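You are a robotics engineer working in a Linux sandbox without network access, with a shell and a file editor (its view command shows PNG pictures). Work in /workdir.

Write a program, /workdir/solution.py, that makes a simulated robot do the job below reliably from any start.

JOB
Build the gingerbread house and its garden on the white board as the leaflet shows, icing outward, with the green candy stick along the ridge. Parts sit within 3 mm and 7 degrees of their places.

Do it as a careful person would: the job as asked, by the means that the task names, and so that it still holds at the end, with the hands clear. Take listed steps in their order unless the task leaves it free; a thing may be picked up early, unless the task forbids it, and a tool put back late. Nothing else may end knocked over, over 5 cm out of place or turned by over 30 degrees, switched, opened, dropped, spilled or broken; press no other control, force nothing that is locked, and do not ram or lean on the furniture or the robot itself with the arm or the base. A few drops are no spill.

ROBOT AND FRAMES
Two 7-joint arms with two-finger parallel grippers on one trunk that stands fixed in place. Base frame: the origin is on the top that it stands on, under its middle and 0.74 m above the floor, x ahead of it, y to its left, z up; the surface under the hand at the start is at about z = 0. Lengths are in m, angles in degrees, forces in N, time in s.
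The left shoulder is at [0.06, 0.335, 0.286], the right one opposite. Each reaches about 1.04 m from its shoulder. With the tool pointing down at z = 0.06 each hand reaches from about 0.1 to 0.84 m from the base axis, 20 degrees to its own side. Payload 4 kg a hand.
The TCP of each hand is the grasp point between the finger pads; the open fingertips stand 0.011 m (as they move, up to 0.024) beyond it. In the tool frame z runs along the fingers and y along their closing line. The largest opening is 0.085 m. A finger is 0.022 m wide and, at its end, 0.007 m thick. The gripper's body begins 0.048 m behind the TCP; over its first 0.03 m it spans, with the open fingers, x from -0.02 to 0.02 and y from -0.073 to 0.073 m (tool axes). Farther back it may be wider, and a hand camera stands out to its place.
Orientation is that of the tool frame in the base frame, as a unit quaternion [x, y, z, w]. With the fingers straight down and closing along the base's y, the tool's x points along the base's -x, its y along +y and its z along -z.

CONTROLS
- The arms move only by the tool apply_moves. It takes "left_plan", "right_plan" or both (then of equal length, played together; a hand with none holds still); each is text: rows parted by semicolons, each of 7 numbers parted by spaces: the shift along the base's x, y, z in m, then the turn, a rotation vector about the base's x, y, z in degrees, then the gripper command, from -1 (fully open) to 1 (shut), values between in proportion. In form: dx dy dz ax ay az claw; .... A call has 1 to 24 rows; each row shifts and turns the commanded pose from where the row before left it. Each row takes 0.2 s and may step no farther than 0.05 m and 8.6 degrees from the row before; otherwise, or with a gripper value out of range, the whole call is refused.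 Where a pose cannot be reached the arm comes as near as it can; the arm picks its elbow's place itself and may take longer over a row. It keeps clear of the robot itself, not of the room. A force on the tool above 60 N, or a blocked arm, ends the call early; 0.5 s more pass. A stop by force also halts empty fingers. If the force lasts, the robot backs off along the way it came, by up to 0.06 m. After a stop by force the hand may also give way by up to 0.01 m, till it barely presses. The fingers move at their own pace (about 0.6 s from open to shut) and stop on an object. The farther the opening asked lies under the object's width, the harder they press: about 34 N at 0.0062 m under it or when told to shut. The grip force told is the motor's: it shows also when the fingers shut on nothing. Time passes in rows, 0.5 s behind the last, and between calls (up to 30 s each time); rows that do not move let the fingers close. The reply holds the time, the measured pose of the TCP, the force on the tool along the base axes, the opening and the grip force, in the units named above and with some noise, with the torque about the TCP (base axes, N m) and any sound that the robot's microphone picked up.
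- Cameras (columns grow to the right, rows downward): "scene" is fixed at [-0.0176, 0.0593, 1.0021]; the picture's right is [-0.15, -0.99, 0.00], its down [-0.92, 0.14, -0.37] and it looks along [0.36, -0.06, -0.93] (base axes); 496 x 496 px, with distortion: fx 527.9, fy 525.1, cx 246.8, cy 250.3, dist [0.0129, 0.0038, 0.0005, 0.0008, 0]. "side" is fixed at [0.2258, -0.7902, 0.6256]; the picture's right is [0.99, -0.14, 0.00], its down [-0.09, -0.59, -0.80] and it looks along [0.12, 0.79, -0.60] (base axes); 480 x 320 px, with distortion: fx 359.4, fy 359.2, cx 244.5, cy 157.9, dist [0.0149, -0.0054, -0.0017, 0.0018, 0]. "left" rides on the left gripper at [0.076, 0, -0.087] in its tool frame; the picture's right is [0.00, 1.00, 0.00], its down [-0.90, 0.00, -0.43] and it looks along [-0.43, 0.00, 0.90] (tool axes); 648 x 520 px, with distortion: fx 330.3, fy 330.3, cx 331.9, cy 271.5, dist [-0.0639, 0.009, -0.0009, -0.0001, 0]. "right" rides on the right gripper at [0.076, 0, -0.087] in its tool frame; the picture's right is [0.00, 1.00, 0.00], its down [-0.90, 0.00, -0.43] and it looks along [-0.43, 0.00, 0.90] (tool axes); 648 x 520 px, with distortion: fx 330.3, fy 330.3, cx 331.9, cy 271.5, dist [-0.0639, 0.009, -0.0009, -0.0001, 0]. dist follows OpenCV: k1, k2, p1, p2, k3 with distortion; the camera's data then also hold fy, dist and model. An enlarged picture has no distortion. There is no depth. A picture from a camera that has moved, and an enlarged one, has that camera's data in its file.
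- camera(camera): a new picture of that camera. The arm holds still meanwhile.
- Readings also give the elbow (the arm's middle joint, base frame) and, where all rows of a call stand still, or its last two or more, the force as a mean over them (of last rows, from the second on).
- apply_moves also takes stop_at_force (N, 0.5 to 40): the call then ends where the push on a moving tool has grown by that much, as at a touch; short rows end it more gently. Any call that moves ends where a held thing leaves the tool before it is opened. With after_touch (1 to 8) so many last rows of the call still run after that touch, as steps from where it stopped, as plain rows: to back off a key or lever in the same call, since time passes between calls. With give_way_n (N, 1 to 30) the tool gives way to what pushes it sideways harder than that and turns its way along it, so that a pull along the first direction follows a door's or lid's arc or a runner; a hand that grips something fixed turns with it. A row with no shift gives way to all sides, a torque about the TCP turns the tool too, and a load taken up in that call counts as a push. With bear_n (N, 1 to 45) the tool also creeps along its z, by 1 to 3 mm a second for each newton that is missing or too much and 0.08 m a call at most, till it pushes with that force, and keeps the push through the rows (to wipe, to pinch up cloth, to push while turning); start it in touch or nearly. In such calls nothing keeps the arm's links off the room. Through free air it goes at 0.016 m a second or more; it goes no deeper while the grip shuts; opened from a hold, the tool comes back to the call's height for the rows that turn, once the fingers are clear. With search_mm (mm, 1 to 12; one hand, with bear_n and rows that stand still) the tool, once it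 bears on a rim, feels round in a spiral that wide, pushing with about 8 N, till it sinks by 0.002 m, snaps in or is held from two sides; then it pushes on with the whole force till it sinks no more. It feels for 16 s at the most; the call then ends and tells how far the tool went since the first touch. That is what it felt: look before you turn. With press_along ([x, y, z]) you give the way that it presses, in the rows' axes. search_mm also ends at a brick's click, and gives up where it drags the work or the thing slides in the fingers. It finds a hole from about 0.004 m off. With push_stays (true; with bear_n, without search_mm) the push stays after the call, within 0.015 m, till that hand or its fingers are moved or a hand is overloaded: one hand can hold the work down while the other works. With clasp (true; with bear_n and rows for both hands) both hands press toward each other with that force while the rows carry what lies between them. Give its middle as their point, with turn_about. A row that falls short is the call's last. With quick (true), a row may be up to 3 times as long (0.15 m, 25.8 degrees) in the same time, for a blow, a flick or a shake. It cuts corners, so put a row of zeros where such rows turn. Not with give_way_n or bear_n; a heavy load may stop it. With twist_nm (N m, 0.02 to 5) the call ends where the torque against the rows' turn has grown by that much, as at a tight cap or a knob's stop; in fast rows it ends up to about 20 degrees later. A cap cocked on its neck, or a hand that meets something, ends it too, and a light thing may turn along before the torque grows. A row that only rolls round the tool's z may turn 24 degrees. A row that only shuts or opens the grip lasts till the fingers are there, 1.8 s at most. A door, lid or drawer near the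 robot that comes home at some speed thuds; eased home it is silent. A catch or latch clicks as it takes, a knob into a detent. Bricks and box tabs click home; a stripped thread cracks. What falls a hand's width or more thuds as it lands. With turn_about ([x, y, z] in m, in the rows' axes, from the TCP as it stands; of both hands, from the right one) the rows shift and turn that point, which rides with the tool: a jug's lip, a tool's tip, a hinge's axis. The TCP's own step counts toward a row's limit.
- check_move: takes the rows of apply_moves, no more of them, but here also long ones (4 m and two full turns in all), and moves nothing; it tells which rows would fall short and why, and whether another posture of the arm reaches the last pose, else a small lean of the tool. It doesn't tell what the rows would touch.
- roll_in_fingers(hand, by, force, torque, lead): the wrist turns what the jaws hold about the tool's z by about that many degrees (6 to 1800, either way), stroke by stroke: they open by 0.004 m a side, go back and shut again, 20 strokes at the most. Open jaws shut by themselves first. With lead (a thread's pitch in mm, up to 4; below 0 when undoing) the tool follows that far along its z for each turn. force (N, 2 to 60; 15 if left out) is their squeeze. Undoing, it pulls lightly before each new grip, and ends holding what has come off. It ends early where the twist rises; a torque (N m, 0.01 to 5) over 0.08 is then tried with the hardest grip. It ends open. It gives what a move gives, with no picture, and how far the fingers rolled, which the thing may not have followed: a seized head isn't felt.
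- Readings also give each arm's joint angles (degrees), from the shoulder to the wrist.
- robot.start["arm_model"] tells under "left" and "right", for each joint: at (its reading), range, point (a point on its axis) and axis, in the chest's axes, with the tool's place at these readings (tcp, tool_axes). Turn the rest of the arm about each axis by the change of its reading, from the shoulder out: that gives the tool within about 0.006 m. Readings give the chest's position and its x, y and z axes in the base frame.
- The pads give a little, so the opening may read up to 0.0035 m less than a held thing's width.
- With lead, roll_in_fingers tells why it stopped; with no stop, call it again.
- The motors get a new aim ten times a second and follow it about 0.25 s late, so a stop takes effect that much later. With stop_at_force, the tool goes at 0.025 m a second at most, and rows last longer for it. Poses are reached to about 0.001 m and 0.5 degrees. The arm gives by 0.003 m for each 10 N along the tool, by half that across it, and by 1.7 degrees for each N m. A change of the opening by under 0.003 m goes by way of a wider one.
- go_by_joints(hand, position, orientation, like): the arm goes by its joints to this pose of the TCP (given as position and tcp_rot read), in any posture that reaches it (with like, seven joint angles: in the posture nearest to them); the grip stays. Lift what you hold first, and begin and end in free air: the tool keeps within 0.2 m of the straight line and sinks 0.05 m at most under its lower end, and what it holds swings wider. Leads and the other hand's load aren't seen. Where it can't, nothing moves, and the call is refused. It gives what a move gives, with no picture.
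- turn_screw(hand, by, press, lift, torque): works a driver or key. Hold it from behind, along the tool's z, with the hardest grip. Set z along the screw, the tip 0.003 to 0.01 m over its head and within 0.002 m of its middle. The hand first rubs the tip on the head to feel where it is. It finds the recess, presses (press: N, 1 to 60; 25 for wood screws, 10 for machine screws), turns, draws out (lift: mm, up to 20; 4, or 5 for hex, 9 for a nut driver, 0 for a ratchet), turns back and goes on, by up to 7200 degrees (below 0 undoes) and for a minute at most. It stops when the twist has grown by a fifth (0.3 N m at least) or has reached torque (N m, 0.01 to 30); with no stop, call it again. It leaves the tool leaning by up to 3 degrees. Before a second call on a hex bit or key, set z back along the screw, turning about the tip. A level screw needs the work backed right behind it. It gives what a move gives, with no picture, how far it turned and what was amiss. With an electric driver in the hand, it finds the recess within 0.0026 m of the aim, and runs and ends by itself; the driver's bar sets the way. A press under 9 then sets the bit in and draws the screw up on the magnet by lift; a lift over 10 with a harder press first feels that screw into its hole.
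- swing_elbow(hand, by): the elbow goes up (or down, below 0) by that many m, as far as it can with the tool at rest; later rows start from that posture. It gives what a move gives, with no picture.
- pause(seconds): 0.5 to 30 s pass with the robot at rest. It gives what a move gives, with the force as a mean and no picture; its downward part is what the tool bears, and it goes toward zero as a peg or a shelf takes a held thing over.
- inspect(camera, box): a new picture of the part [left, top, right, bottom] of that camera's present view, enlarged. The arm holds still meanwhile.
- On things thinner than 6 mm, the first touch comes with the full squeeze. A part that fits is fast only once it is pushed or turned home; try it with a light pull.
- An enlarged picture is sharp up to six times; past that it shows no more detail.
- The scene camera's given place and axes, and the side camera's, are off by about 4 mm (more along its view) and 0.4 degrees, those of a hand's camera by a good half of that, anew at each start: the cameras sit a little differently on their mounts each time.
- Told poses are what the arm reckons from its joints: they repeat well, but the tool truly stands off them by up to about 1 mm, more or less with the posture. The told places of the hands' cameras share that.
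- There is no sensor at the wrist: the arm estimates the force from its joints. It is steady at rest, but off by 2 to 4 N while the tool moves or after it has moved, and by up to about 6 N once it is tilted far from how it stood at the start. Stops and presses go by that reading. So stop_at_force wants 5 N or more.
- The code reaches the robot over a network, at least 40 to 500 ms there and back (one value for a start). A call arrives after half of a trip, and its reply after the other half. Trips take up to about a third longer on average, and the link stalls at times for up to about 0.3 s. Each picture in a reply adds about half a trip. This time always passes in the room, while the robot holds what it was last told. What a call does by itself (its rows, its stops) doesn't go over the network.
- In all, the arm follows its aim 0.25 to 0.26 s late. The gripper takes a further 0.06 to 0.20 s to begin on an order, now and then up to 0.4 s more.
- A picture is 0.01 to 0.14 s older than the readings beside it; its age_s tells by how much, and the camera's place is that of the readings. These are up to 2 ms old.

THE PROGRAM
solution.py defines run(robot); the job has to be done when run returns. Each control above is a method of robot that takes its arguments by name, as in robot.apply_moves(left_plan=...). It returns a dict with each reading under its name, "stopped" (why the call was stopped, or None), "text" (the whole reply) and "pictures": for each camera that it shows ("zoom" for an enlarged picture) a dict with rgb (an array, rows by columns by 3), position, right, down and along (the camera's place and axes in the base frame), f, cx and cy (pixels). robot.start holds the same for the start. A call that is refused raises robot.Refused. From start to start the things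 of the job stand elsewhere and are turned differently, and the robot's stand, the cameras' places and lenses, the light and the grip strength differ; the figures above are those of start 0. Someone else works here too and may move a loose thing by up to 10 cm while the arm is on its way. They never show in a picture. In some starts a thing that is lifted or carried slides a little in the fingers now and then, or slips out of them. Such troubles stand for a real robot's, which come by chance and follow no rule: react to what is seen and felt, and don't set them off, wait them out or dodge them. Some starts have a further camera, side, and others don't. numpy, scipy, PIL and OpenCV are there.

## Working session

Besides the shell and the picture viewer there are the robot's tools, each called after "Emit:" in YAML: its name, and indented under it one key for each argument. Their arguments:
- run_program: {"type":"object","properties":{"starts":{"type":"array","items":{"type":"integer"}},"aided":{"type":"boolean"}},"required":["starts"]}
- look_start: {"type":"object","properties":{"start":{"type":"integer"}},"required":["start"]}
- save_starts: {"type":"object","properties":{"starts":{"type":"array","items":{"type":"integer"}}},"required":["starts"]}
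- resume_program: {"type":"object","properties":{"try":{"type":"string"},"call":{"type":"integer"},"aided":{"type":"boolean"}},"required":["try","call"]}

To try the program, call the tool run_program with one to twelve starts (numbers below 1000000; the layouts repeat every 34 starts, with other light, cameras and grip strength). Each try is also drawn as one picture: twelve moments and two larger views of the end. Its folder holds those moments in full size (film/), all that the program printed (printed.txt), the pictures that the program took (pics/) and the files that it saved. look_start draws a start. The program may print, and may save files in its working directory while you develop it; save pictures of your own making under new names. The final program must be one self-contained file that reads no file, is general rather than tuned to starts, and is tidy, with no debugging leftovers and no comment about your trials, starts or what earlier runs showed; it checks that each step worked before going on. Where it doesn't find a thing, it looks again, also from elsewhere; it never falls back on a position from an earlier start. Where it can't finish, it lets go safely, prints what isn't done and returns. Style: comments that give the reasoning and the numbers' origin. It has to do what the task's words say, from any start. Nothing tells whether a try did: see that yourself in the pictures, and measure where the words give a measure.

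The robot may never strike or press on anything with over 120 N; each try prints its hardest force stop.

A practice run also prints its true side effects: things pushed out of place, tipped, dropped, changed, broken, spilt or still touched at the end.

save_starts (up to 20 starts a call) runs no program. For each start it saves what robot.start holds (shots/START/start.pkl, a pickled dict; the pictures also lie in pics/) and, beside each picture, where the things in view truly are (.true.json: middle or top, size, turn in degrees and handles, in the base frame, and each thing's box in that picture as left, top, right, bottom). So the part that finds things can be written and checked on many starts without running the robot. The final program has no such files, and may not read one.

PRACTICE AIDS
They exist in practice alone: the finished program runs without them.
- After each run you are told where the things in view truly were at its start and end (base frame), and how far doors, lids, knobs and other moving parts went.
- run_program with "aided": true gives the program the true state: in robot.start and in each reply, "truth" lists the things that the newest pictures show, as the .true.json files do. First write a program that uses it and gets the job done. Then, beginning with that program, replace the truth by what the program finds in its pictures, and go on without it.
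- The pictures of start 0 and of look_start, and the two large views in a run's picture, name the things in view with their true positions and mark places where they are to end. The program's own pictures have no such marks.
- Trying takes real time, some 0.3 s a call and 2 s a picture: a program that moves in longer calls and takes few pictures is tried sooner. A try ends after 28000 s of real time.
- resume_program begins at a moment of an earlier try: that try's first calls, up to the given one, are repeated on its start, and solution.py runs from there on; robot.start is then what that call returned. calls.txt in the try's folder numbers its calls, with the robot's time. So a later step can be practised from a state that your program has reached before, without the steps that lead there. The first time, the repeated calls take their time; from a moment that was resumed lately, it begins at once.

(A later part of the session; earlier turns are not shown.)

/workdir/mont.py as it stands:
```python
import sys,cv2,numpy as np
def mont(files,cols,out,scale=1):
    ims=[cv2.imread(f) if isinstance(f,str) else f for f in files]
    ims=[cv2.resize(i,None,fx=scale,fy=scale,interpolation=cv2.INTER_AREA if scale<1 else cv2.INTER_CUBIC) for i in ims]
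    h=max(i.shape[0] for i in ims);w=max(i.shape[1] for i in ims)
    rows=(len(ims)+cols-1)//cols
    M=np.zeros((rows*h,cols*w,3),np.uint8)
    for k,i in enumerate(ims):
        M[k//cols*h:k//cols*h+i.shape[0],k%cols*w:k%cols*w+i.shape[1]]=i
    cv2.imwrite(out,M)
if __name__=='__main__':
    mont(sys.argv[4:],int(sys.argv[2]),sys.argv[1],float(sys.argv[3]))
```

```bash
cd /workdir && ls && wc -l src/*.py && cat build.sh hooks.py dev.py
```

```text
__pycache__
build.sh
dev.py
hooks.py
leaflets.pkl
m2.py
m3.py
m4.py
meas.py
mont.py
pics
rb.py
runs
shots
solution.py
src
start0
t1.py
t2.py
t3.py
t4.py
t5.py
t6.py
t7.py
t8.py
v
   83 src/a_math.py
  209 src/b_shapes.py
   82 src/c_kin.py
  213 src/d_vision.py
   81 src/e_room.py
  100 src/f_search.py
  102 src/g_kit.py
  227 src/h_plan.py
  153 src/i_hands.py
  241 src/j_job.py
 1491 total
#!/bin/bash
cd /workdir
python - "$@" <<'P'
import glob,sys
s='\n\n'.join(open(f).read() for f in sorted(glob.glob('src/*.py')))
if 'final' not in sys.argv: s+=open('hooks.py').read()
open('solution.py','w').write(s); compile(s,'s','exec'); print(len(s.splitlines()),'lines')
P


# ---- development hooks
import pickle as _pk, os as _os, time as _time
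np.set_printoptions(precision=2, suppress=True, linewidth=200)
_os.makedirs("fits", exist_ok=True)
_fit, _call, _print, _N, _clock = Hands.fit, Hands.call, print, [0, 0], [0.0]
def print(*a): _print("%4d %5.0f f%d" % (_N[1], _clock[0], _N[0]), *a, flush=True)
def _overlay(fit, k, scale=1.5):
    e = fit.edges[k]; im = cv2.resize(e.view.rgb[:, :, ::-1].astype(np.uint8), None, fx=scale, fy=scale, interpolation=cv2.INTER_CUBIC)
    for p, ww, d in zip(e.pixels, fit.matches[k][1], e.distinct):
        c = ((0, 255, 0) if ww > 0.12 else (0, 0, 255)) if d else ((255, 255, 0) if ww > 0.12 else (255, 0, 255))
        cv2.circle(im, tuple(np.round(((p + .5) * scale - .5) * 16).astype(int)), int(8 * scale), c, -1, cv2.LINE_AA, 4)
    return im
def _fit2(self, views, loose, widths, *a, **k):
    keep = views[0].arm is not None or views[0].f > 700
    if keep:
        _N[0] += 1
        full = [v.rgb for v in views]
        for v in views: v.rgb = v.rgb.astype(np.uint8)
        _pk.dump((self.room, views, loose, widths, k), open("fits/%03d.pkl" % _N[0], "wb"))
        for v, r in zip(views, full): v.rgb = r
    fit = _fit(self, views, loose, widths, *a, **k)
    if keep:
        cv2.imwrite("fits/%03d.jpg" % _N[0], np.hstack([_overlay(fit, j) for j in range(len(views))]))
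    return fit
def _call2(self, control, **a):
    r = _call(self, control, **a); _clock[0] = r.get("clock", _clock[0]); _N[1] += 1
    extra = {k: v for k, v in r.items() if k not in ("pictures", "text", "truth")}
    with open("log.txt", "a") as f: f.write("%d %s %s\n -> %s\n" % (_N[1], control, str(a)[:300], r.get("text")))
    if control == "go_by_joints" or r.get("sound") or "sound" in r.get("text", ""): print("   *", control, r.get("sound", ""))
    return r
Hands.fit, Hands.call = _fit2, _call2
import sys as _sys, types as _types
_m = _types.ModuleType("sol"); _sys.modules["sol"] = _m
for _c in (Room, Arm, Thing, Shape, View, Chain):
    _c.__module__ = "sol"; setattr(_m, _c.__name__, _c)
import glob,pickle,time,json,sys
for _f in sorted(glob.glob('/workdir/src/*.py')): exec(compile(open(_f).read(),_f,'exec'))
np.set_printoptions(precision=2,suppress=True,linewidth=200)
def overlay(fit,k=0,scale=2,flip=False):
    e=fit.edges[k]; im=cv2.resize(e.view.rgb[:,:,::-1].astype(np.uint8),None,fx=scale,fy=scale,interpolation=cv2.INTER_CUBIC)
    m,w=fit.matches[k]
    for p,ww,d in zip(e.pixels,w,e.distinct):
        c=((0,255,0) if ww>0.12 else (0,0,255)) if d else ((255,255,0) if ww>0.12 else (255,0,255))
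        cv2.circle(im,tuple(np.round(((p+.5)*scale-.5)*16).astype(int)),int(8*scale),c,-1,cv2.LINE_AA,4)
    return np.ascontiguousarray(im[::-1,::-1]) if flip else im
def tool(st,h): return pose(Rotation.from_quat(st[h+'_tcp_rot']).as_matrix(),1000*np.array(st[h+'_position']))
from mont import mont
def start(s): return pickle.load(open(f'/workdir/shots/{s}/start.pkl','rb'))
def truth_list(s):
    out={}
    for f in glob.glob(f'/workdir/shots/{s}/pics/*.true.json'):
        for t in json.load(open(f))['things']: out[(t['name'],tuple(t['centre']))]=t
    return list(out.values())
def truth(things):
    """poses of board, racks, lollipop"""
    by={}
    for t in things: by.setdefault(t['name'],[]).append(t)
    c=lambda t:1000*np.array(t['centre'])
    R={}
    if 'slotted house board' in by: t=by['slotted house board'][0]; R['board']=flat(*c(t)[:2],t['yaw'],20)
    for n,off in (('gingerbread door gable',(0,23)),('gingerbread window gable',(0,-23))):
        if n in by: t=by[n][0]; R['large rack']=flat(*c(t)[:2],t['yaw'],22)@shift(*off)
    for n,off in (('gingerbread door piece',(30,115)),('pointed tree half',(30,-69)),('tabbed tree half',(30,-23))):
        if n in by: t=by[n][0]; R['small rack']=flat(*c(t)[:2],t['yaw'],22)@shift(*off)
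    if 'lollipop' in by: R['lolli']=by['lollipop'][0]
    return R
def lolli_pose(t):
    c=1000*np.array(t['centre'])
    if t['tilt']<30 or t['tilt']>150: return shift(*c)@turn(x=180)@shift(z=-40)
    a=np.radians(t['yaw']-90); z=vec(np.cos(a)*.988,np.sin(a)*.988,.156)
    return level(pose(np.c_[z,z,z],c-40*z))
def true_room(s):
    S=start(s); R=truth(truth_list(s)); room=Room(S)
    for k in ('board','large rack','small rack'): room.things[k]=Thing(k,R[k])
    room.things['leaflet']=Thing('leaflet',pickle.load(open('/workdir/leaflets.pkl','rb'))[s])
    for k,pl in RACK_PLACES.items(): room.parts+=[Thing(n,T,room.things[k]) for n,T in pl]
    if 'lolli' in R: room.parts.append(Thing('lollipop',lolli_pose(R['lolli'])))
    for a in room.arms: a.q=a.parked.copy(); a.T=a.chain.forward(a.q)[0][0]
    return room
def sub(p,*pairs):
    p='/workdir/src/'+p; s=open(p).read()
    for a,b in pairs:
        assert s.count(a)==1,(p,s.count(a),a); s=s.replace(a,b)
    open(p,'w').write(s)
```

```bash
cd /workdir && cat src/a_math.py src/b_shapes.py src/c_kin.py
```

```text
import itertools

import cv2
import numpy as np
from scipy.ndimage import gaussian_filter1d
from scipy.sparse.csgraph import dijkstra
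from scipy.spatial.transform import Rotation

HANDS = ("left", "right")


class Failed(Exception):
    """A step did not work; the text says why."""


# ---------------------------------------------------------------- poses (4 x 4, mm and degrees)

def vec(*values):
    return np.array(values, float)


def unit(v):
    return v / np.maximum(np.linalg.norm(v, axis=-1, keepdims=True), 1e-12)


def pose(rotation, position):
    T = np.eye(4)
    T[:3, :3], T[:3, 3] = rotation, position
    return T


def shift(x=0.0, y=0.0, z=0.0):
    return pose(np.eye(3), (x, y, z))


def turn(x=0.0, y=0.0, z=0.0):
    """The turn by this rotation vector."""
    return pose(cv2.Rodrigues(np.radians(vec(x, y, z)))[0], (0, 0, 0))


def flat(x, y, yaw, z=0.0):
    return shift(x, y, z) @ turn(z=yaw)


def small(six):
    return shift(*six[:3]) @ turn(*six[3:])


def inv(T):
    return pose(T[:3, :3].T, -T[:3, :3].T @ T[:3, 3])


def apply(T, points):
    return points @ T[:3, :3].T + T[:3, 3]


def step(a, b):
    """Shift and rotation vector from pose a to pose b, in the axes that both are given in."""
    return np.r_[b[:3, 3] - a[:3, 3], Rotation.from_matrix(b[:3, :3] @ a[:3, :3].T).as_rotvec(degrees=True)]


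def moved(T, six):
    """The pose T after such a step."""
    return pose(turn(*six[3:])[:3, :3] @ T[:3, :3], T[:3, 3] + six[:3])


def apart(a, b):
    """Distance and angle between two poses."""
    d = step(a, b)
    return np.linalg.norm(d[:3]), np.linalg.norm(d[3:])


def yaw_of(T):
    return np.degrees(np.arctan2(T[1, 0], T[0, 0]))


def turns_about(axis, angles):
    """One rotation matrix for each angle (radians) about the same unit axis."""
    K = np.cross(np.eye(3), axis)
    return np.eye(3) + np.sin(angles)[:, None, None] * K + (1 - np.cos(angles))[:, None, None] * (K @ K)


DOWN = turn(y=180)  # fingers straight down, closing along y, the camera on the side of -x
# ---------------------------------------------------------------- the kit
# All sizes were measured in close pictures of the parts. A plate's frame has x along it, z up from the
# line that it rests on, and its iced face looking along -y.

COLOURS = {"table": (88, 112, 86), "board": (195, 190, 180), "hole": (105, 98, 90), "wood": (170, 128, 72),
           "ginger": (130, 76, 38), "green": (40, 105, 50), "red": (160, 32, 38), "pink": (175, 135, 130),
           "white": (195, 195, 190), "yellow": (205, 160, 25), "paper": (190, 178, 155), "dark": (40, 40, 40),
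           "pad": (100, 98, 98), "robot": (185, 180, 178)}
MATERIALS = list(COLOURS)
PLATE = 3.3  # half of a plate's thickness


class Shape:
    """Flat faces for drawing, with their edges for fitting, and boxes for keeping clear of it."""

    def __init__(self):
        self.faces, self.boxes, self.marks = [], [], []

    def prism(self, loops, half, material, T=np.eye(4), front=None):
        """An outline in x and z (anticlockwise; holes after it, clockwise), this thick along y."""
        near, far = ([apply(T, np.insert(np.array(loop, float), 1, y, 1)) for loop in loops] for y in (-half, half))
        self.faces += [(near, front or material), ([loop[::-1] for loop in far], material)]
        for a, b in zip(near, far):
            self.faces += [([np.array([a[k], a[k - 1], b[k - 1], b[k]])], material) for k in range(len(a))]
        return self

    def block(self, low, high, material, T=np.eye(4)):
        loop = [(low[0], low[2]), (high[0], low[2]), (high[0], high[2]), (low[0], high[2])]
        return self.prism([loop], (high[1] - low[1]) / 2, material, T @ shift(y=(high[1] + low[1]) / 2))

    def tube(self, path, radii, material, T=np.eye(4), sides=14):
        """A round body along a path in x and z."""
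        path = np.insert(np.array(path, float), 1, 0, 1)
        across = np.cross(vec(0, 1, 0), unit(np.gradient(path, axis=0)))
        angles = np.linspace(0, 2 * np.pi, sides, endpoint=False)[:, None]
        rings = [apply(T, p + r * (np.cos(angles) * u + np.sin(angles) * vec(0, 1, 0)))
                 for p, u, r in zip(path, across, np.broadcast_to(radii, len(path)))]
        self.faces += [([rings[0][::-1]], material), ([rings[-1]], material)]
        for a, b in zip(rings, rings[1:]):
            self.faces += [([np.array([a[k - 1], a[k], b[k], b[k - 1]])], material) for k in range(sides)]
        return self

    def box(self, low, high, T=np.eye(4)):
        self.boxes.append((T @ shift(*np.add(low, high) / 2), np.subtract(high, low) / 2))
        return self

    def slabs(self, *spans):
        """Boxes of a plate's thickness, each given as half width, bottom and top."""
        for half, bottom, top in spans:
            self.box((-half, -PLATE, bottom), (half, PLATE, top))
        return self

    def finish(self):
        self.normals = np.array([unit(np.cross(f[0], np.roll(f[0], -1, 0)).sum(0)) for f, _ in self.faces])
        self.offsets = np.array([n @ f[0][0] for n, (f, _) in zip(self.normals, self.faces)])
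        self.materials = np.array([MATERIALS.index(m) for _, m in self.faces])
        found = {}
        for i, (loops, _) in enumerate(self.faces):
            for loop in loops:
                for a, b in zip(loop, np.roll(loop, -1, 0)):
                    found.setdefault(frozenset((tuple(a.round(3)), tuple(b.round(3)))), []).append((a, b, i))
        pairs = [e for e in found.values() if len(e) == 2]
        self.edges = np.array([e[0][:2] for e in pairs])
        self.edge_faces = np.array([(e[0][2], e[1][2]) for e in pairs])
        self.sharp = (self.normals[self.edge_faces[:, 0]] * self.normals[self.edge_faces[:, 1]]).sum(1) < 0.6
        self.corners = np.unique(self.edges.reshape(-1, 3), axis=0)
        self.middle = (self.corners.min(0) + self.corners.max(0)) / 2
        self.radius = np.linalg.norm(self.corners - self.middle, axis=1).max()
        return self


def mirrored(half):
    """The whole outline from its right half, given from the bottom up."""
    left = [(-x, z) for x, z in half[::-1] if x > 0]
    return list(half) + left


def arc(x, z, radius, start, end, count):
    angles = np.radians(np.linspace(start, end, count))
    return list(zip(x + radius * np.cos(angles), z + radius * np.sin(angles)))


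def rounded(x, z, radius, middle=0.0):
    """A rectangle of these half sizes with round corners."""
    return mirrored(arc(x - radius, middle - z + radius, radius, -90, 0, 4)
                    + arc(x - radius, middle + z - radius, radius, 0, 90, 4))


def tab(half):
    return [(half - 1.5, -10), (half, -8), (half, 0)]


APEX = 105.5  # the gables' peak over the board; their slopes fall at 45 degrees
SLOPE = shift(z=APEX) @ turn(y=45)  # x down the right-hand slope, z out of it


def gable(doorway):
    lug = apply(SLOPE, vec((61, 0, 0), (61, 0, 7.5), (59.5, 0, 10), (48.5, 0, 10), (47, 0, 7.5), (47, 0, 0)))
    half = [(35, 0), (36.2, 2.5), (36.2, 29.5), (43.8, 29.5), (43.8, 2.5), (45, 0), (56, 0), (56, APEX - 56)]
    half = doorway + half + [(x, z) for x, _, z in lug] + [(0, APEX)]
    shape = Shape().prism([mirrored(half)], PLATE, "ginger").slabs((56, 0, APEX - 56))
    shape.box((0, -PLATE, -66), (66, PLATE, 0), SLOPE)
    for side in (np.eye(4), turn(z=180)):
        shape.box((60, -PLATE, -30), (79, PLATE, 0), side @ SLOPE).box((47, -PLATE, 0), (61, PLATE, 10), side @ SLOPE)
    return shape.finish()


def kit():
    boughs = [(31, 0), (31, 4), (19, 24.2), (24.7, 24.2), (14, 45), (18.7, 45)]
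    wall = tab(25) + [(60, 0), (60, 59), (50, 59), (48.8, 56.5), (48.8, 29.5), (41.2, 29.5), (41.2, 56.5), (40, 59)]
    fence = tab(18) + [(28, 0), (28, 26), (21, 34), (14, 26), (7, 34), (0, 26)]
    tabbed = tab(15) + boughs + [(9.6, 62), (5, 62), (3.8, 59.5), (3.8, 31)]
    pointed = [(3.8, 31), (3.8, 2.5), (5, 0)] + boughs + [(0, 80)]
    lug_holes = [[(x - 4.2, 29), (x - 4.2, 44.4), (x + 4.2, 44.4), (x + 4.2, 29)] for x in (-45, 45)]
    hook = [(12.5 - x, z) for x, z in arc(0, 65, 12.5, 0, 180, 9)]
    ball = np.radians(np.linspace(11, 172, 11))
    return {
        "wall": Shape().prism([mirrored(wall)], PLATE, "ginger").slabs((60, 0, 59), (25, -10, 0)).finish(),
        "door gable": gable(arc(0, 28, 13, 84, 0, 6) + [(13, 0)]),
        "window gable": gable([]),
        "roof": Shape().prism([rounded(68, 45, 3, 45)] + lug_holes, PLATE, "ginger").slabs((68, 0, 90)).finish(),
        "door": Shape().prism([mirrored(tab(11) + [(16, 0)] + arc(0, 30, 16, 0, 82, 6))], PLATE, "ginger")
                       .slabs((16, 0, 38), (11, -10, 46)).finish(),
        "fence": Shape().prism([mirrored(fence)], PLATE, "ginger").slabs((28, 0, 34), (18, -10, 0)).finish(),
        "tabbed tree": Shape().prism([mirrored(tabbed)], PLATE, "ginger")
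                              .slabs((15, -10, 0), (31, 0, 14), (25, 14, 34), (19, 34, 53), (14, 53, 62)).finish(),
        "pointed tree": Shape().prism([mirrored(pointed)], PLATE, "ginger")
                               .slabs((31, 0, 14), (25, 14, 34), (19, 34, 53), (14, 53, 66), (7, 66, 80)).finish(),
        # The round parts stand on their origin. A cane's hook points along x.
        "cane": Shape().tube([(0, 0)] + hook + [(25, 59)], 4, "pink")
                       .box((-4, -4, 0), (4, 4, 70)).box((-4, -4, 59), (29, 4, 81.5)).finish(),
        "stick": Shape().tube([(0, 0), (0, 130)], 5.5, "white").box((-5.5, -5.5, 0), (5.5, 5.5, 130)).finish(),
        "lollipop": Shape().tube([(0, 0), (0, 54.3)], 2.5, "white")
                           .tube([(0, z) for z in 67 - 13 * np.cos(ball)], 13 * np.sin(ball), "yellow")
                           .box((-2.5, -2.5, 0), (2.5, 2.5, 55)).box((-12, -12, 55), (12, 12, 79)).finish(),
    }


def slab(half_x, half_y, height, radius, material):
    """A board or rack; its origin is the middle of its top."""
    shape = Shape().prism([rounded(half_x, half_y, radius)], height / 2, material, shift(z=-height / 2) @ turn(x=-90))
    return shape.box((-half_x, -half_y, -height), (half_x, half_y, 0))


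def board():
    shape = slab(130, 100, 20, 5, "board")
    slots = [(-65, 25, 3.8, 25.6), (15, 25, 3.8, 25.6), (86, 35, 15.6, 3.8), (-25, -30, 11.6, 3.8),
             (-79, -82, 18.6, 3.8), (29, -82, 18.6, 3.8)]
    loops = [[(x - a, y - b), (x + a, y - b), (x + a, y + b), (x - a, y + b)] for x, y, a, b in slots]
    loops += [arc(x, y, radius, 0, 330, 12) for x, y, radius in ((-55, -58, 4.4), (5, -58, 4.4), (95, -60, 3))]
    # The openings look dark from the foot of their 1.2 mm chamfer on.
    shape.marks = [np.insert(np.array(loop, float), 2, -1.2, 1) for loop in loops]
    return shape.finish()


SHAPES = kit()
SHAPES["board"] = board()
SHAPES["large rack"] = slab(80, 135, 22, 4, "wood").finish()
SHAPES["small rack"] = slab(75, 135, 22, 4, "wood").finish()
# The leaflet is A3 and leans back by 30 degrees on a stand; its origin is the middle of its lower edge.
SHAPES["leaflet"] = (Shape().block((-210, 0, 0), (210, 4, 297), "paper", turn(x=-30))
                     .box((-210, 0, 0), (210, 6, 297), turn(x=-30)).box((-210, 140, 0), (210, 200, 240))
                     .box((-210, 70, 0), (210, 140, 120)).finish())
REST_HEIGHT = {"board": 20, "large rack": 22, "small rack": 22, "leaflet": 0}

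# Where the kit's parts stand in the racks: in a row 46 mm apart, on their shoulders or 11 mm deep.
RACK_PLACES = {
    "large rack": [("wall", shift(0, -115)), ("wall", shift(0, -69)),
                   ("door gable", shift(0, -23, -11)), ("window gable", shift(0, 23, -11)),
                   ("roof", shift(0, 69, -11)), ("roof", shift(0, 115, -11))],
    "small rack": [("door", shift(-30, -115)), ("fence", shift(-30, -69)), ("fence", shift(-30, -23)),
                   ("tabbed tree", shift(-30, 23)), ("pointed tree", shift(-30, 69, -11)),
                   ("cane", flat(45, -50, 90, -18) @ turn(y=2.5)), ("cane", flat(45, 10, 90, -18) @ turn(y=2.5)),
                   ("stick", shift(45, 70, -18))],
}


def finger_tip(width):
    """How far the fingertips stand beyond the TCP: each finger swings on a link 57.1 mm long."""
    return np.sqrt(57.1 ** 2 - (width / 2 - 5) ** 2) - 32.5


def finger_links(width):
    """The inner and the outer link of the finger on the +y side: a frame with z along it, length and half width."""
    inner, tip = width / 2, finger_tip(width)
    elbow = (np.interp(width, (0, 25, 85), (55, 58, 61)), np.interp(width, (0, 25, 85), (-60, -66, -85)))
    for a, b, half in (((inner + 8.2, tip - 43), (13.2, -75), 19), ((inner + 25, tip - 49), elbow, 7.5)):
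        y, z = np.subtract(b, a)
        yield shift(0, *a) @ turn(x=np.degrees(np.arctan2(-y, z))), np.hypot(y, z), half


def finger_pads(width):
    shape, tip = Shape(), finger_tip(width)
    outline = mirrored([(11, tip - 37.5)] + arc(6, tip - 5, 5, 0, 90, 4))
    for side in (1, -1):
        shape.prism([outline], 0.5, "dark", shift(y=side * (width / 2 + 0.5)))
        shape.prism([outline], 2.8, "pad", shift(y=side * (width / 2 + 3.81)))
    return shape.finish()


def finger_bodies(width):
    """What else of the gripper its own camera sees; drawn a little large, since it only hides things."""
    shape, inner, tip = Shape(), width / 2, finger_tip(width)
    for side in (np.eye(4), turn(z=180)):
        shape.block((-8, inner + 6.5, tip - 45), (8, inner + 14, tip - 6), "dark", side)
        shape.block((-8, inner + 6.5, tip - 56), (8, inner + 31, tip - 38), "dark", side)
        for frame, length, half in finger_links(width):
            shape.block((-half, -7, -6), (half, 7, length + 6), "dark", side @ frame)
    return shape.block((-14, -25, -70), (14, 25, -45), "dark").finish()
# ---------------------------------------------------------------- the arms' kinematics

class Chain:
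    """One arm, from robot.start["arm_model"]. Every method works on a whole batch."""

    def __init__(self, model, chest):
        self.limits = np.array(model["range"], float)
        points = apply(chest, 1000 * np.array(model["point"]))
        axes = unit(np.array(model["axis"]) @ chest[:3, :3].T)
        tool = chest @ pose(Rotation.from_matrix(np.array(model["tool_axes"]).T).as_matrix(),
                            1000 * np.array(model["tcp"]))
        # Turn each joint back to zero, where the arm points straight up.
        for j, angle in enumerate(model["at"]):
            back = shift(*points[j]) @ turn(*(-angle * axes[j])) @ shift(*-points[j])
            points[j + 1:], axes[j + 1:] = apply(back, points[j + 1:]), axes[j + 1:] @ back[:3, :3].T
            tool = back @ tool
        self.points, self.axes, self.tool = points, axes, tool
        self.signs = np.sign(axes[:, 1] + axes[:, 2])
        self.shoulder = points[1]
        self.upper, self.fore = points[3, 2] - points[1, 2], points[5, 2] - points[3, 2]
        self.hand = tool[2, 3] - points[5, 2]

    def forward(self, q):
        """Tool poses, and each joint's point and axis, for the postures q."""
        q = np.radians(np.atleast_2d(q))
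        R, t = np.tile(np.eye(3), (len(q), 1, 1)), np.zeros((len(q), 3))
        points, axes = np.empty((len(q), 7, 3)), np.empty((len(q), 7, 3))
        for j in range(7):
            points[:, j], axes[:, j] = R @ self.points[j] + t, R @ self.axes[j]
            R = R @ turns_about(self.axes[j], q[:, j])
            t = points[:, j] - R @ self.points[j]
        T = np.tile(np.eye(4), (len(q), 1, 1))
        T[:, :3, :3], T[:, :3, 3] = R @ self.tool[:3, :3], R @ self.tool[:3, 3] + t
        return T, points, axes

    def refine(self, q, goals, rounds=4):
        """The postures nearest to q that reach the goals, and whether they do."""
        q = np.array(q, float)
        for k in range(rounds + 1):
            T, points, axes = self.forward(q)
            spin = np.cross(T[:, :3, :3], goals[:, :3, :3], axis=1).sum(2) / 2
            error = np.c_[(goals[:, :3, 3] - T[:, :3, 3]) / self.hand, spin]
            if k < rounds:
                J = np.concatenate([np.cross(axes, T[:, None, :3, 3] - points) / self.hand, axes], 2)
                gain = np.linalg.solve(J.transpose(0, 2, 1) @ J + 1e-3 * np.eye(6), error[..., None])
                q += np.degrees(J @ gain)[..., 0]
        return q, np.abs(error).max(1) < 0.005

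    def slack(self, q):
        """Degrees left to the nearest joint limit."""
        return np.minimum(q - self.limits[:, 0], self.limits[:, 1] - q).min(-1)

    def postures(self, goals, swivels=(0, 25, -25, 50, -50, 75, -75)):
        """All postures that roughly reach the goals, with the number of the goal that each belongs to.

        The closed form for a ball-jointed shoulder and wrist gives them for each swivel of the elbow
        (0 is straight up); refine then takes care of the real arm's small offsets.
        """
        index = np.repeat(np.arange(len(goals)), len(swivels))
        swivel = np.radians(np.tile(swivels, len(goals)))[:, None]
        line = goals[index, :3, 3] - self.hand * goals[index, :3, 2] - self.shoulder
        reach, along = np.linalg.norm(line, axis=1, keepdims=True), unit(line)
        up = unit(vec(0, 0, 1) - along * along[:, 2:])
        out = up * np.cos(swivel) + np.cross(along, up) * np.sin(swivel)
        cos = np.clip((self.upper ** 2 + reach ** 2 - self.fore ** 2) / (2 * self.upper * reach), -1, 1)
        upper = along * cos + out * np.sqrt(1 - cos ** 2)
        hinge = np.cross(out, along)
        bend = np.arccos(np.clip((unit(line - self.upper * upper) * upper).sum(1), -1, 1))
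        shoulder = np.stack([np.cross(hinge, upper), hinge, upper], 2)
        forearm = shoulder @ turns_about(vec(0, 1, 0), bend)
        wrist = forearm.transpose(0, 2, 1) @ goals[index, :3, :3] @ self.tool[:3, :3].T

        def zyz(R, side):
            return np.c_[np.arctan2(side * R[:, 1, 2], side * R[:, 0, 2]),
                         side * np.arccos(np.clip(R[:, 2, 2], -1, 1)),
                         np.arctan2(side * R[:, 2, 1], -side * R[:, 2, 0])]

        sides = list(itertools.product((1, -1), repeat=2))
        q = np.degrees(np.vstack([np.c_[zyz(shoulder, a), bend, zyz(wrist, b)] for a, b in sides])) * self.signs
        index = np.tile(index, len(sides))
        keep = (self.slack(q) > 2) & np.tile(cos[:, 0] < 0.995, len(sides))
        return q[keep], index[keep]
```

```bash
cd /workdir && cat src/d_vision.py src/e_room.py
```

```text
# ---------------------------------------------------------------- pictures, and fitting shapes to them

class View:
    """A picture without distortion, and the pose of the camera that took it."""

    def __init__(self, picture):
        self.f, self.centre = picture["f"], vec(picture["cx"], picture["cy"])
        rgb = np.ascontiguousarray(picture["rgb"])
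        if picture.get("dist") is not None:
            ideal = np.array([(self.f, 0, picture["cx"]), (0, self.f, picture["cy"]), (0, 0, 1)])
            real = ideal.copy()
            real[1, 1] = picture.get("fy", self.f)
            rgb = cv2.undistort(rgb, real, np.array(picture["dist"], float), None, ideal)
        self.rgb = rgb.astype(np.float32)
        self.size = vec(*rgb.shape[1::-1])
        axes = np.array([picture["right"], picture["down"], picture["along"]]).T
        self.T = pose(Rotation.from_matrix(axes).as_matrix(), 1000 * np.array(picture["position"]))

    def pixels(self, seen):
        """Pixels of points that are given in the camera's frame."""
        return self.centre + self.f * seen[..., :2] / np.maximum(seen[..., 2:], 1e-3)

    def project(self, points):
        return self.pixels(apply(inv(self.T), points))

    def inside(self, pixels, margin=0):
        return ((pixels >= margin) & (pixels <= self.size - 1 - margin)).all(-1)

    def rays(self, pixels):
        pixels = np.asarray(pixels, float)
        return np.concatenate([(pixels - self.centre) / self.f, np.ones_like(pixels[..., :1])], -1) @ self.T[:3, :3].T

    def on_level(self, pixels, z):
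        rays = self.rays(pixels)
        return self.T[:3, 3] + rays * (z - self.T[2, 3]) / np.minimum(rays[..., 2:], -1e-3)

    def colours(self, pixels):
        maps = np.asarray(pixels, np.float32)
        return cv2.remap(self.rgb, maps[..., 0], maps[..., 1], cv2.INTER_LINEAR, borderMode=cv2.BORDER_REPLICATE)


def clipped(loop, near=15.0):
    """The part of a loop that lies before the camera."""
    if loop[:, 2].min() >= near:
        return loop
    kept = []
    for a, b in zip(loop, np.roll(loop, -1, 0)):
        if a[2] >= near:
            kept.append(a)
        if (a[2] >= near) != (b[2] >= near):
            kept.append(a + (b - a) * (near - a[2]) / (b[2] - a[2]))
    return np.array(kept).reshape(-1, 3)


def render(view, bodies):
    """For each pixel: one over the depth, the number of the body (-1: the table) and its material.

    bodies are pairs of a shape and its pose in the camera's frame.
    """
    width, height = view.size.astype(int)
    nearness = np.zeros((height, width), np.float32)
    which, material = np.full((height, width), -1, np.int16), np.zeros((height, width), np.int8)
    us = ((np.arange(width) - view.centre[0]) / view.f).astype(np.float32)
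    vs = ((np.arange(height) - view.centre[1]) / view.f).astype(np.float32)
    for number, (shape, T) in enumerate(bodies):
        normals = shape.normals @ T[:3, :3].T
        offsets = shape.offsets + normals @ T[:3, 3]
        for i in np.flatnonzero(offsets < -1e-3):
            loops = [np.clip(view.pixels(c), -2e4, 2e4) for c in (clipped(apply(T, p)) for p in shape.faces[i][0])
                     if len(c)]
            if not loops:
                continue
            x0, y0 = np.maximum(np.floor(loops[0].min(0)), 0).astype(int)
            x1, y1 = np.minimum(np.ceil(loops[0].max(0)) + 1, view.size).astype(int)
            if x1 <= x0 or y1 <= y0:
                continue
            mask = np.zeros((y1 - y0, x1 - x0), np.uint8)
            cv2.fillPoly(mask, [np.round((p - (x0, y0)) * 16).astype(np.int32) for p in loops], 1, shift=4)
            a, b, c = normals[i] / offsets[i]
            depths = np.maximum(apply(T, shape.faces[i][0][0])[:, 2], 15)
            near = np.clip(a * us[x0:x1] + b * vs[y0:y1, None] + c, 1 / depths.max(), 1 / depths.min())
            area = np.s_[y0:y1, x0:x1]
            front = (mask > 0) & (near > nearness[area])
            nearness[area][front], which[area][front], material[area][front] = near[front], number, shape.materials[i]
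    return nearness, which, material


# Differences of log colour don't depend on exposure or colour cast. Brightness counts least, since
# shadows change it as much as materials do.
FEATURES = vec((1, -1, 0), (0, 0.6, -0.6), (0.12, 0.17, 0.06))
SIGNATURES = np.log(np.array(list(COLOURS.values())) + 8.0) @ FEATURES.T


class Edges:
    """Points on the visible edges of some bodies, and the colour steps found near each in a picture."""

    def __init__(self, view, bodies, tracked, reach):
        self.view = view
        nearness, which, material = render(view, bodies)
        parts = [(np.full(len(p[0]), k), *p) for k in tracked for p in [self.outline(view, *bodies[k])]]
        body, points, ways, marks = (np.concatenate(column) for column in zip(*parts))
        poses = np.array([T for _, T in bodies])[body]
        seen = np.einsum("nij,nj->ni", poses[:, :3, :3], points) + poses[:, :3, 3]
        pixels = view.pixels(seen)
        along = unit(view.pixels(seen + 0.1 * np.einsum("nij,nj->ni", poses[:, :3, :3], ways)) - pixels)
        normals = np.c_[-along[:, 1], along[:, 0]]
        keep = view.inside(pixels, 5) & (seen[:, 2] > 20)
        body, points, marks, seen, pixels, normals = (a[keep] for a in (body, points, marks, seen, pixels, normals))

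        # What the drawing shows on the two sides tells whether an edge is visible, and how it should look.
        sides = [tuple(np.round(pixels + s * normals).astype(int).T[::-1]) for s in (-2.5, 2.5)]
        slack = 3 + 8 * seen[:, 2] / view.f
        hidden = [(nearness[s] > 1 / np.maximum(seen[:, 2] - np.where(which[s] == body, 3 * slack, slack), 1))
                  for s in sides]
        own = [which[s] == body for s in sides]
        before, after = material[sides[0]], material[sides[1]]
        keep = ~hidden[0] & ~hidden[1] & np.where(marks, own[0] & own[1], own[0] | own[1])
        before = np.where(marks, MATERIALS.index("hole"), before)
        self.body, self.points, self.normals = body[keep], points[keep], normals[keep]
        self.pixels, self.scale = pixels[keep], seen[keep, 2] / view.f
        self.contrast = SIGNATURES[after[keep]] - SIGNATURES[before[keep]]
        self.distinct = np.linalg.norm(self.contrast, axis=1) > 0.05
        self.search(reach)

    @staticmethod
    def outline(view, shape, T):
        """Points every 5 pixels on creases, silhouettes and marks, with the edges' directions."""
        eye = inv(T)[:3, 3]
        facing = (shape.normals @ eye > shape.offsets)[shape.edge_faces]
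        edges = shape.edges[(facing[:, 0] != facing[:, 1]) | (facing[:, 0] & shape.sharp)]
        count = len(edges)
        edges = np.concatenate([edges] + [np.stack([m, np.roll(m, -1, 0)], 1) for m in shape.marks])
        ends = np.clip(view.pixels(apply(T, edges)), -2000, 2600)
        lengths = np.linalg.norm(ends[:, 1] - ends[:, 0], axis=1)
        counts = np.where(lengths > 1.5, np.ceil(lengths / 5), 0).astype(int)
        edge = np.repeat(np.arange(len(edges)), counts)
        part = (np.arange(len(edge)) - np.repeat(np.cumsum(counts) - counts, counts) + 0.5) / counts[edge]
        ways = edges[edge, 1] - edges[edge, 0]
        return edges[edge, 0] + part[:, None] * ways, unit(ways), edge >= count

    def search(self, reach):
        """The peaks of the expected colour step along each normal: their offsets (pixels) and merits."""
        self.offsets = self.merits = np.zeros((len(self.pixels), 1))
        if not len(self.pixels):
            return
        span = int(np.clip(reach / np.median(self.scale), 3, 70)) + 4
        steps = np.arange(-span, span + 1.0)
        line = self.pixels[:, None] + steps[:, None] * self.normals[:, None]
        along = np.c_[self.normals[:, 1], -self.normals[:, 0]][:, None]
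        profile = sum(self.view.colours(line + s * along) for s in (-1.2, 0, 1.2)) / 3
        slope = gaussian_filter1d(profile, 1.0, 1, order=1) / (gaussian_filter1d(profile, 3.0, 1) + 8) @ FEATURES.T
        answer = np.where(self.distinct[:, None], np.einsum("nsk,nk->ns", slope, unit(self.contrast)),
                          np.abs(slope[..., 2]))
        a, b, c = answer[:, :-2], answer[:, 1:-1], answer[:, 2:]
        peak = (b > a) & (b >= c) & (b > 0.006)
        self.offsets = steps[1:-1] + np.where(peak, 0.5 * (c - a) / np.maximum(2 * b - a - c, 1e-9), 0)
        self.merits = np.where(peak, b ** 2 / (b ** 2 + 0.02 ** 2) * np.sqrt(np.abs(b) / b.max(1, keepdims=True)
                                                                             .clip(1e-6)), 0)

    def shifts(self, bodies):
        """How far (pixels) each point lies along its normal when the bodies have these poses."""
        poses = np.array([T for _, T in bodies])[self.body]
        seen = np.einsum("nij,nj->ni", poses[:, :3, :3], self.points) + poses[:, :3, 3]
        return ((self.view.pixels(seen) - self.pixels) * self.normals).sum(1)

    def match(self, shifts, width):
        """The likeliest peak for each point: its distance (mm) and its weight (0 to 1)."""
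        misses = (self.offsets - shifts[:, None]) * self.scale[:, None]
        weights = self.merits * np.exp(-0.5 * (misses / np.hypot(width, 0.8 * self.scale)[:, None]) ** 2)
        best = np.arange(len(shifts)), weights.argmax(1)
        return misses[best], weights[best]


class Fit:
    """Finds the numbers x for which drawn edges lie on the edges in the pictures.

    scene(x, k) gives the bodies in the frame of view k's camera; the first `tracked` of them are fitted,
    the others only hide things or lie behind them. sigma is how far each number is expected to be from 0.
    Each of the widths (mm) is one round, from coarse to fine.
    """

    def __init__(self, views, scene, tracked, sigma, widths):
        sigma = np.array(sigma, float)
        self.x = np.zeros(len(sigma))
        for width in widths:
            self.edges = [Edges(v, scene(self.x, k), range(tracked), 2.5 * width) for k, v in enumerate(views)]

            def shifts(x):
                return [e.shifts(scene(x, k)) for k, e in enumerate(self.edges)]

            def in_mm(values):
                return np.concatenate([v * e.scale for v, e in zip(values, self.edges)])

            here = in_mm(shifts(self.x))
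            J = np.array([(in_mm(shifts(self.x + 0.05 * d)) - here) / 0.05 for d in np.eye(len(sigma))]).T
            # Neighbouring points err together: 10 mm of edge count as one measurement of 0.25 mm.
            trust = np.concatenate([np.where(e.distinct, 1, 0.5) * 5 * e.scale / 10 / (0.25 ** 2 + (0.3 * e.scale) ** 2)
                                    for e in self.edges])
            for narrow in np.linspace(1, 0.5, 6):
                matches = [e.match(s, width * narrow) for e, s in zip(self.edges, shifts(self.x))]
                misses, weights = (np.concatenate(column) for column in zip(*matches))
                W = J.T * (weights * trust)
                self.information = W @ J + np.diag(sigma ** -2.0)
                self.x = self.x + np.linalg.solve(self.information, W @ misses - self.x / sigma ** 2)
        self.matches = [e.match(s, 0.5) for e, s in zip(self.edges, shifts(self.x))]

    def support(self, body=None):
        """The share of a body's distinct edges that the pictures confirm, and their length (mm)."""
        found = length = 0.0
        for edges, (_, weights) in zip(self.edges, self.matches):
            lengths = 5 * edges.scale * edges.distinct * (body is None or edges.body == body)
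            found, length = found + lengths @ (weights > 0.12), length + lengths.sum()
        return found / max(length, 1e-6), length
# ---------------------------------------------------------------- the room, and keeping clear of it

class Solids:
    """Boxes, each given as pose, half sizes and a radius by which it is grown on all sides."""

    def __init__(self, boxes):
        self.T, self.half, self.radius = (np.array(column, float) for column in zip(*boxes))

    def gaps(self, frames, fixed, cap=30.0):
        """The least distance to the fixed solids, for each set of poses that these solids may take."""
        frames = frames.reshape(-1, 4, 4)
        own = np.arange(len(frames)) % len(self.T)
        bounds = (np.linalg.norm(self.half, axis=1) + self.radius)[own] + cap
        # Only pairs count in which the ball around one box comes near the other box.
        centres = np.linalg.inv(fixed.T)[:, :3].astype(np.float32) @ frames[:, :, 3].T.astype(np.float32)
        outside = np.maximum(np.abs(centres) - fixed.half[..., None].astype(np.float32), 0)
        j, i = np.nonzero(np.sqrt((outside * outside).sum(1)) < fixed.radius[:, None] + bounds)
        R, t = fixed.T[j, :3, :3].transpose(0, 2, 1) @ frames[i, :3, :3], centres[j, :, i]
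        a, b = fixed.half[j], self.half[own[i]]

        # Two boxes are at least as far apart as their shadows on any axis. The best axis is a face's
        # normal, the cross of two edges, or the line between the nearest corners.
        near = t
        for _ in range(3):
            inner = np.clip(((np.clip(near, -a, a) - t)[:, None] @ R)[:, 0], -b, b)
            near = t + (R @ inner[..., None])[..., 0]
        mine, theirs = R.transpose(0, 2, 1), np.broadcast_to(np.eye(3), R.shape)
        crosses = np.cross(theirs[:, :, None], mine[:, None]).reshape(-1, 9, 3)
        axes = unit(np.concatenate([theirs, mine, crosses, (near - np.clip(near, -a, a))[:, None]], 1) + 1e-9)
        between = np.abs(axes @ t[..., None]) - np.abs(axes) @ a[..., None] - np.abs(axes @ R) @ b[..., None]
        least = np.full(len(frames) // len(self.T), cap)
        np.minimum.at(least, i // len(self.T), between.max((1, 2)) - fixed.radius[j] - self.radius[own[i]])
        return least


def span(low, high, radius=0.0, T=np.eye(4)):
    return T @ shift(*np.add(low, high) / 2), np.subtract(high, low) / 2, radius


def gripper_boxes(width):
    """The gripper in its tool frame, as measured in pictures; the margins grow towards the wrist."""
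    inner, tip = width / 2, finger_tip(width)
    boxes = [span((-20, -38, -80), (20, 38, -47), 2),        # palm
             span((-20, -25, -125), (20, 25, -100), 22),     # body
             span((-60, -20, -122), (-30, 20, -78), 4),      # plug
             span((57, -22, -120), (99, 22, -75), 5),        # camera
             span((-20, -25, -165), (60, 25, -140), 25),     # wrist flange
             span((0, 0, -310), (0, 0, -170), 56)]           # wrist
    for side in (np.eye(4), turn(z=180)):
        boxes += [span((-11, inner, tip - 37.5), (11, inner + 7, tip), 0, side),
                  span((-7.5, inner + 6.5, tip - 45), (7.5, inner + 13, tip - 6.5), 0.3, side),
                  span((-7.5, inner + 6.5, tip - 56), (7.5, inner + 31, tip - 39), 1, side),
                  span((-7.5, 30, -90), (7.5, 66, np.interp(width, (0, 85), (-55, -78))), 2, side)]
        for frame, length, half in finger_links(width):
            boxes.append(span((-half, -6, -6), (half, 6, length + 6), 1, side @ frame))
    return boxes


class Thing:
    """A shape whose pose is given on its base: a rack, the board, a hand, or none for the table."""

    def __init__(self, kind, local, base=None):
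        self.kind, self.shape, self.local, self.base = kind, SHAPES[kind], local, base

    @property
    def T(self):
        return self.local if self.base is None else self.base.T @ self.local

    def put(self, T, base=None):
        self.local, self.base = T if base is None else inv(base.T) @ T, base

    def boxes(self, T=None):
        # Only the scene camera measures the leaflet, so it gets a wide margin.
        T = self.T if T is None else T
        return [(T @ frame, half, 12 * (self.kind == "leaflet")) for frame, half in self.shape.boxes]


TABLE = span((-2000, -2000, -100), (2000, 2000, 0))
# The camera post between the arms: its foot, its bracket, and its pole that leans back by 8 degrees.
POST = [span((-20, -20, 0), (20, 20, 15), 40), span((-70, -27, 0), (75, 27, 110), 10),
        span((0, 0, 110), (0, 0, 750), 35, shift(-15) @ turn(y=-8))]
```

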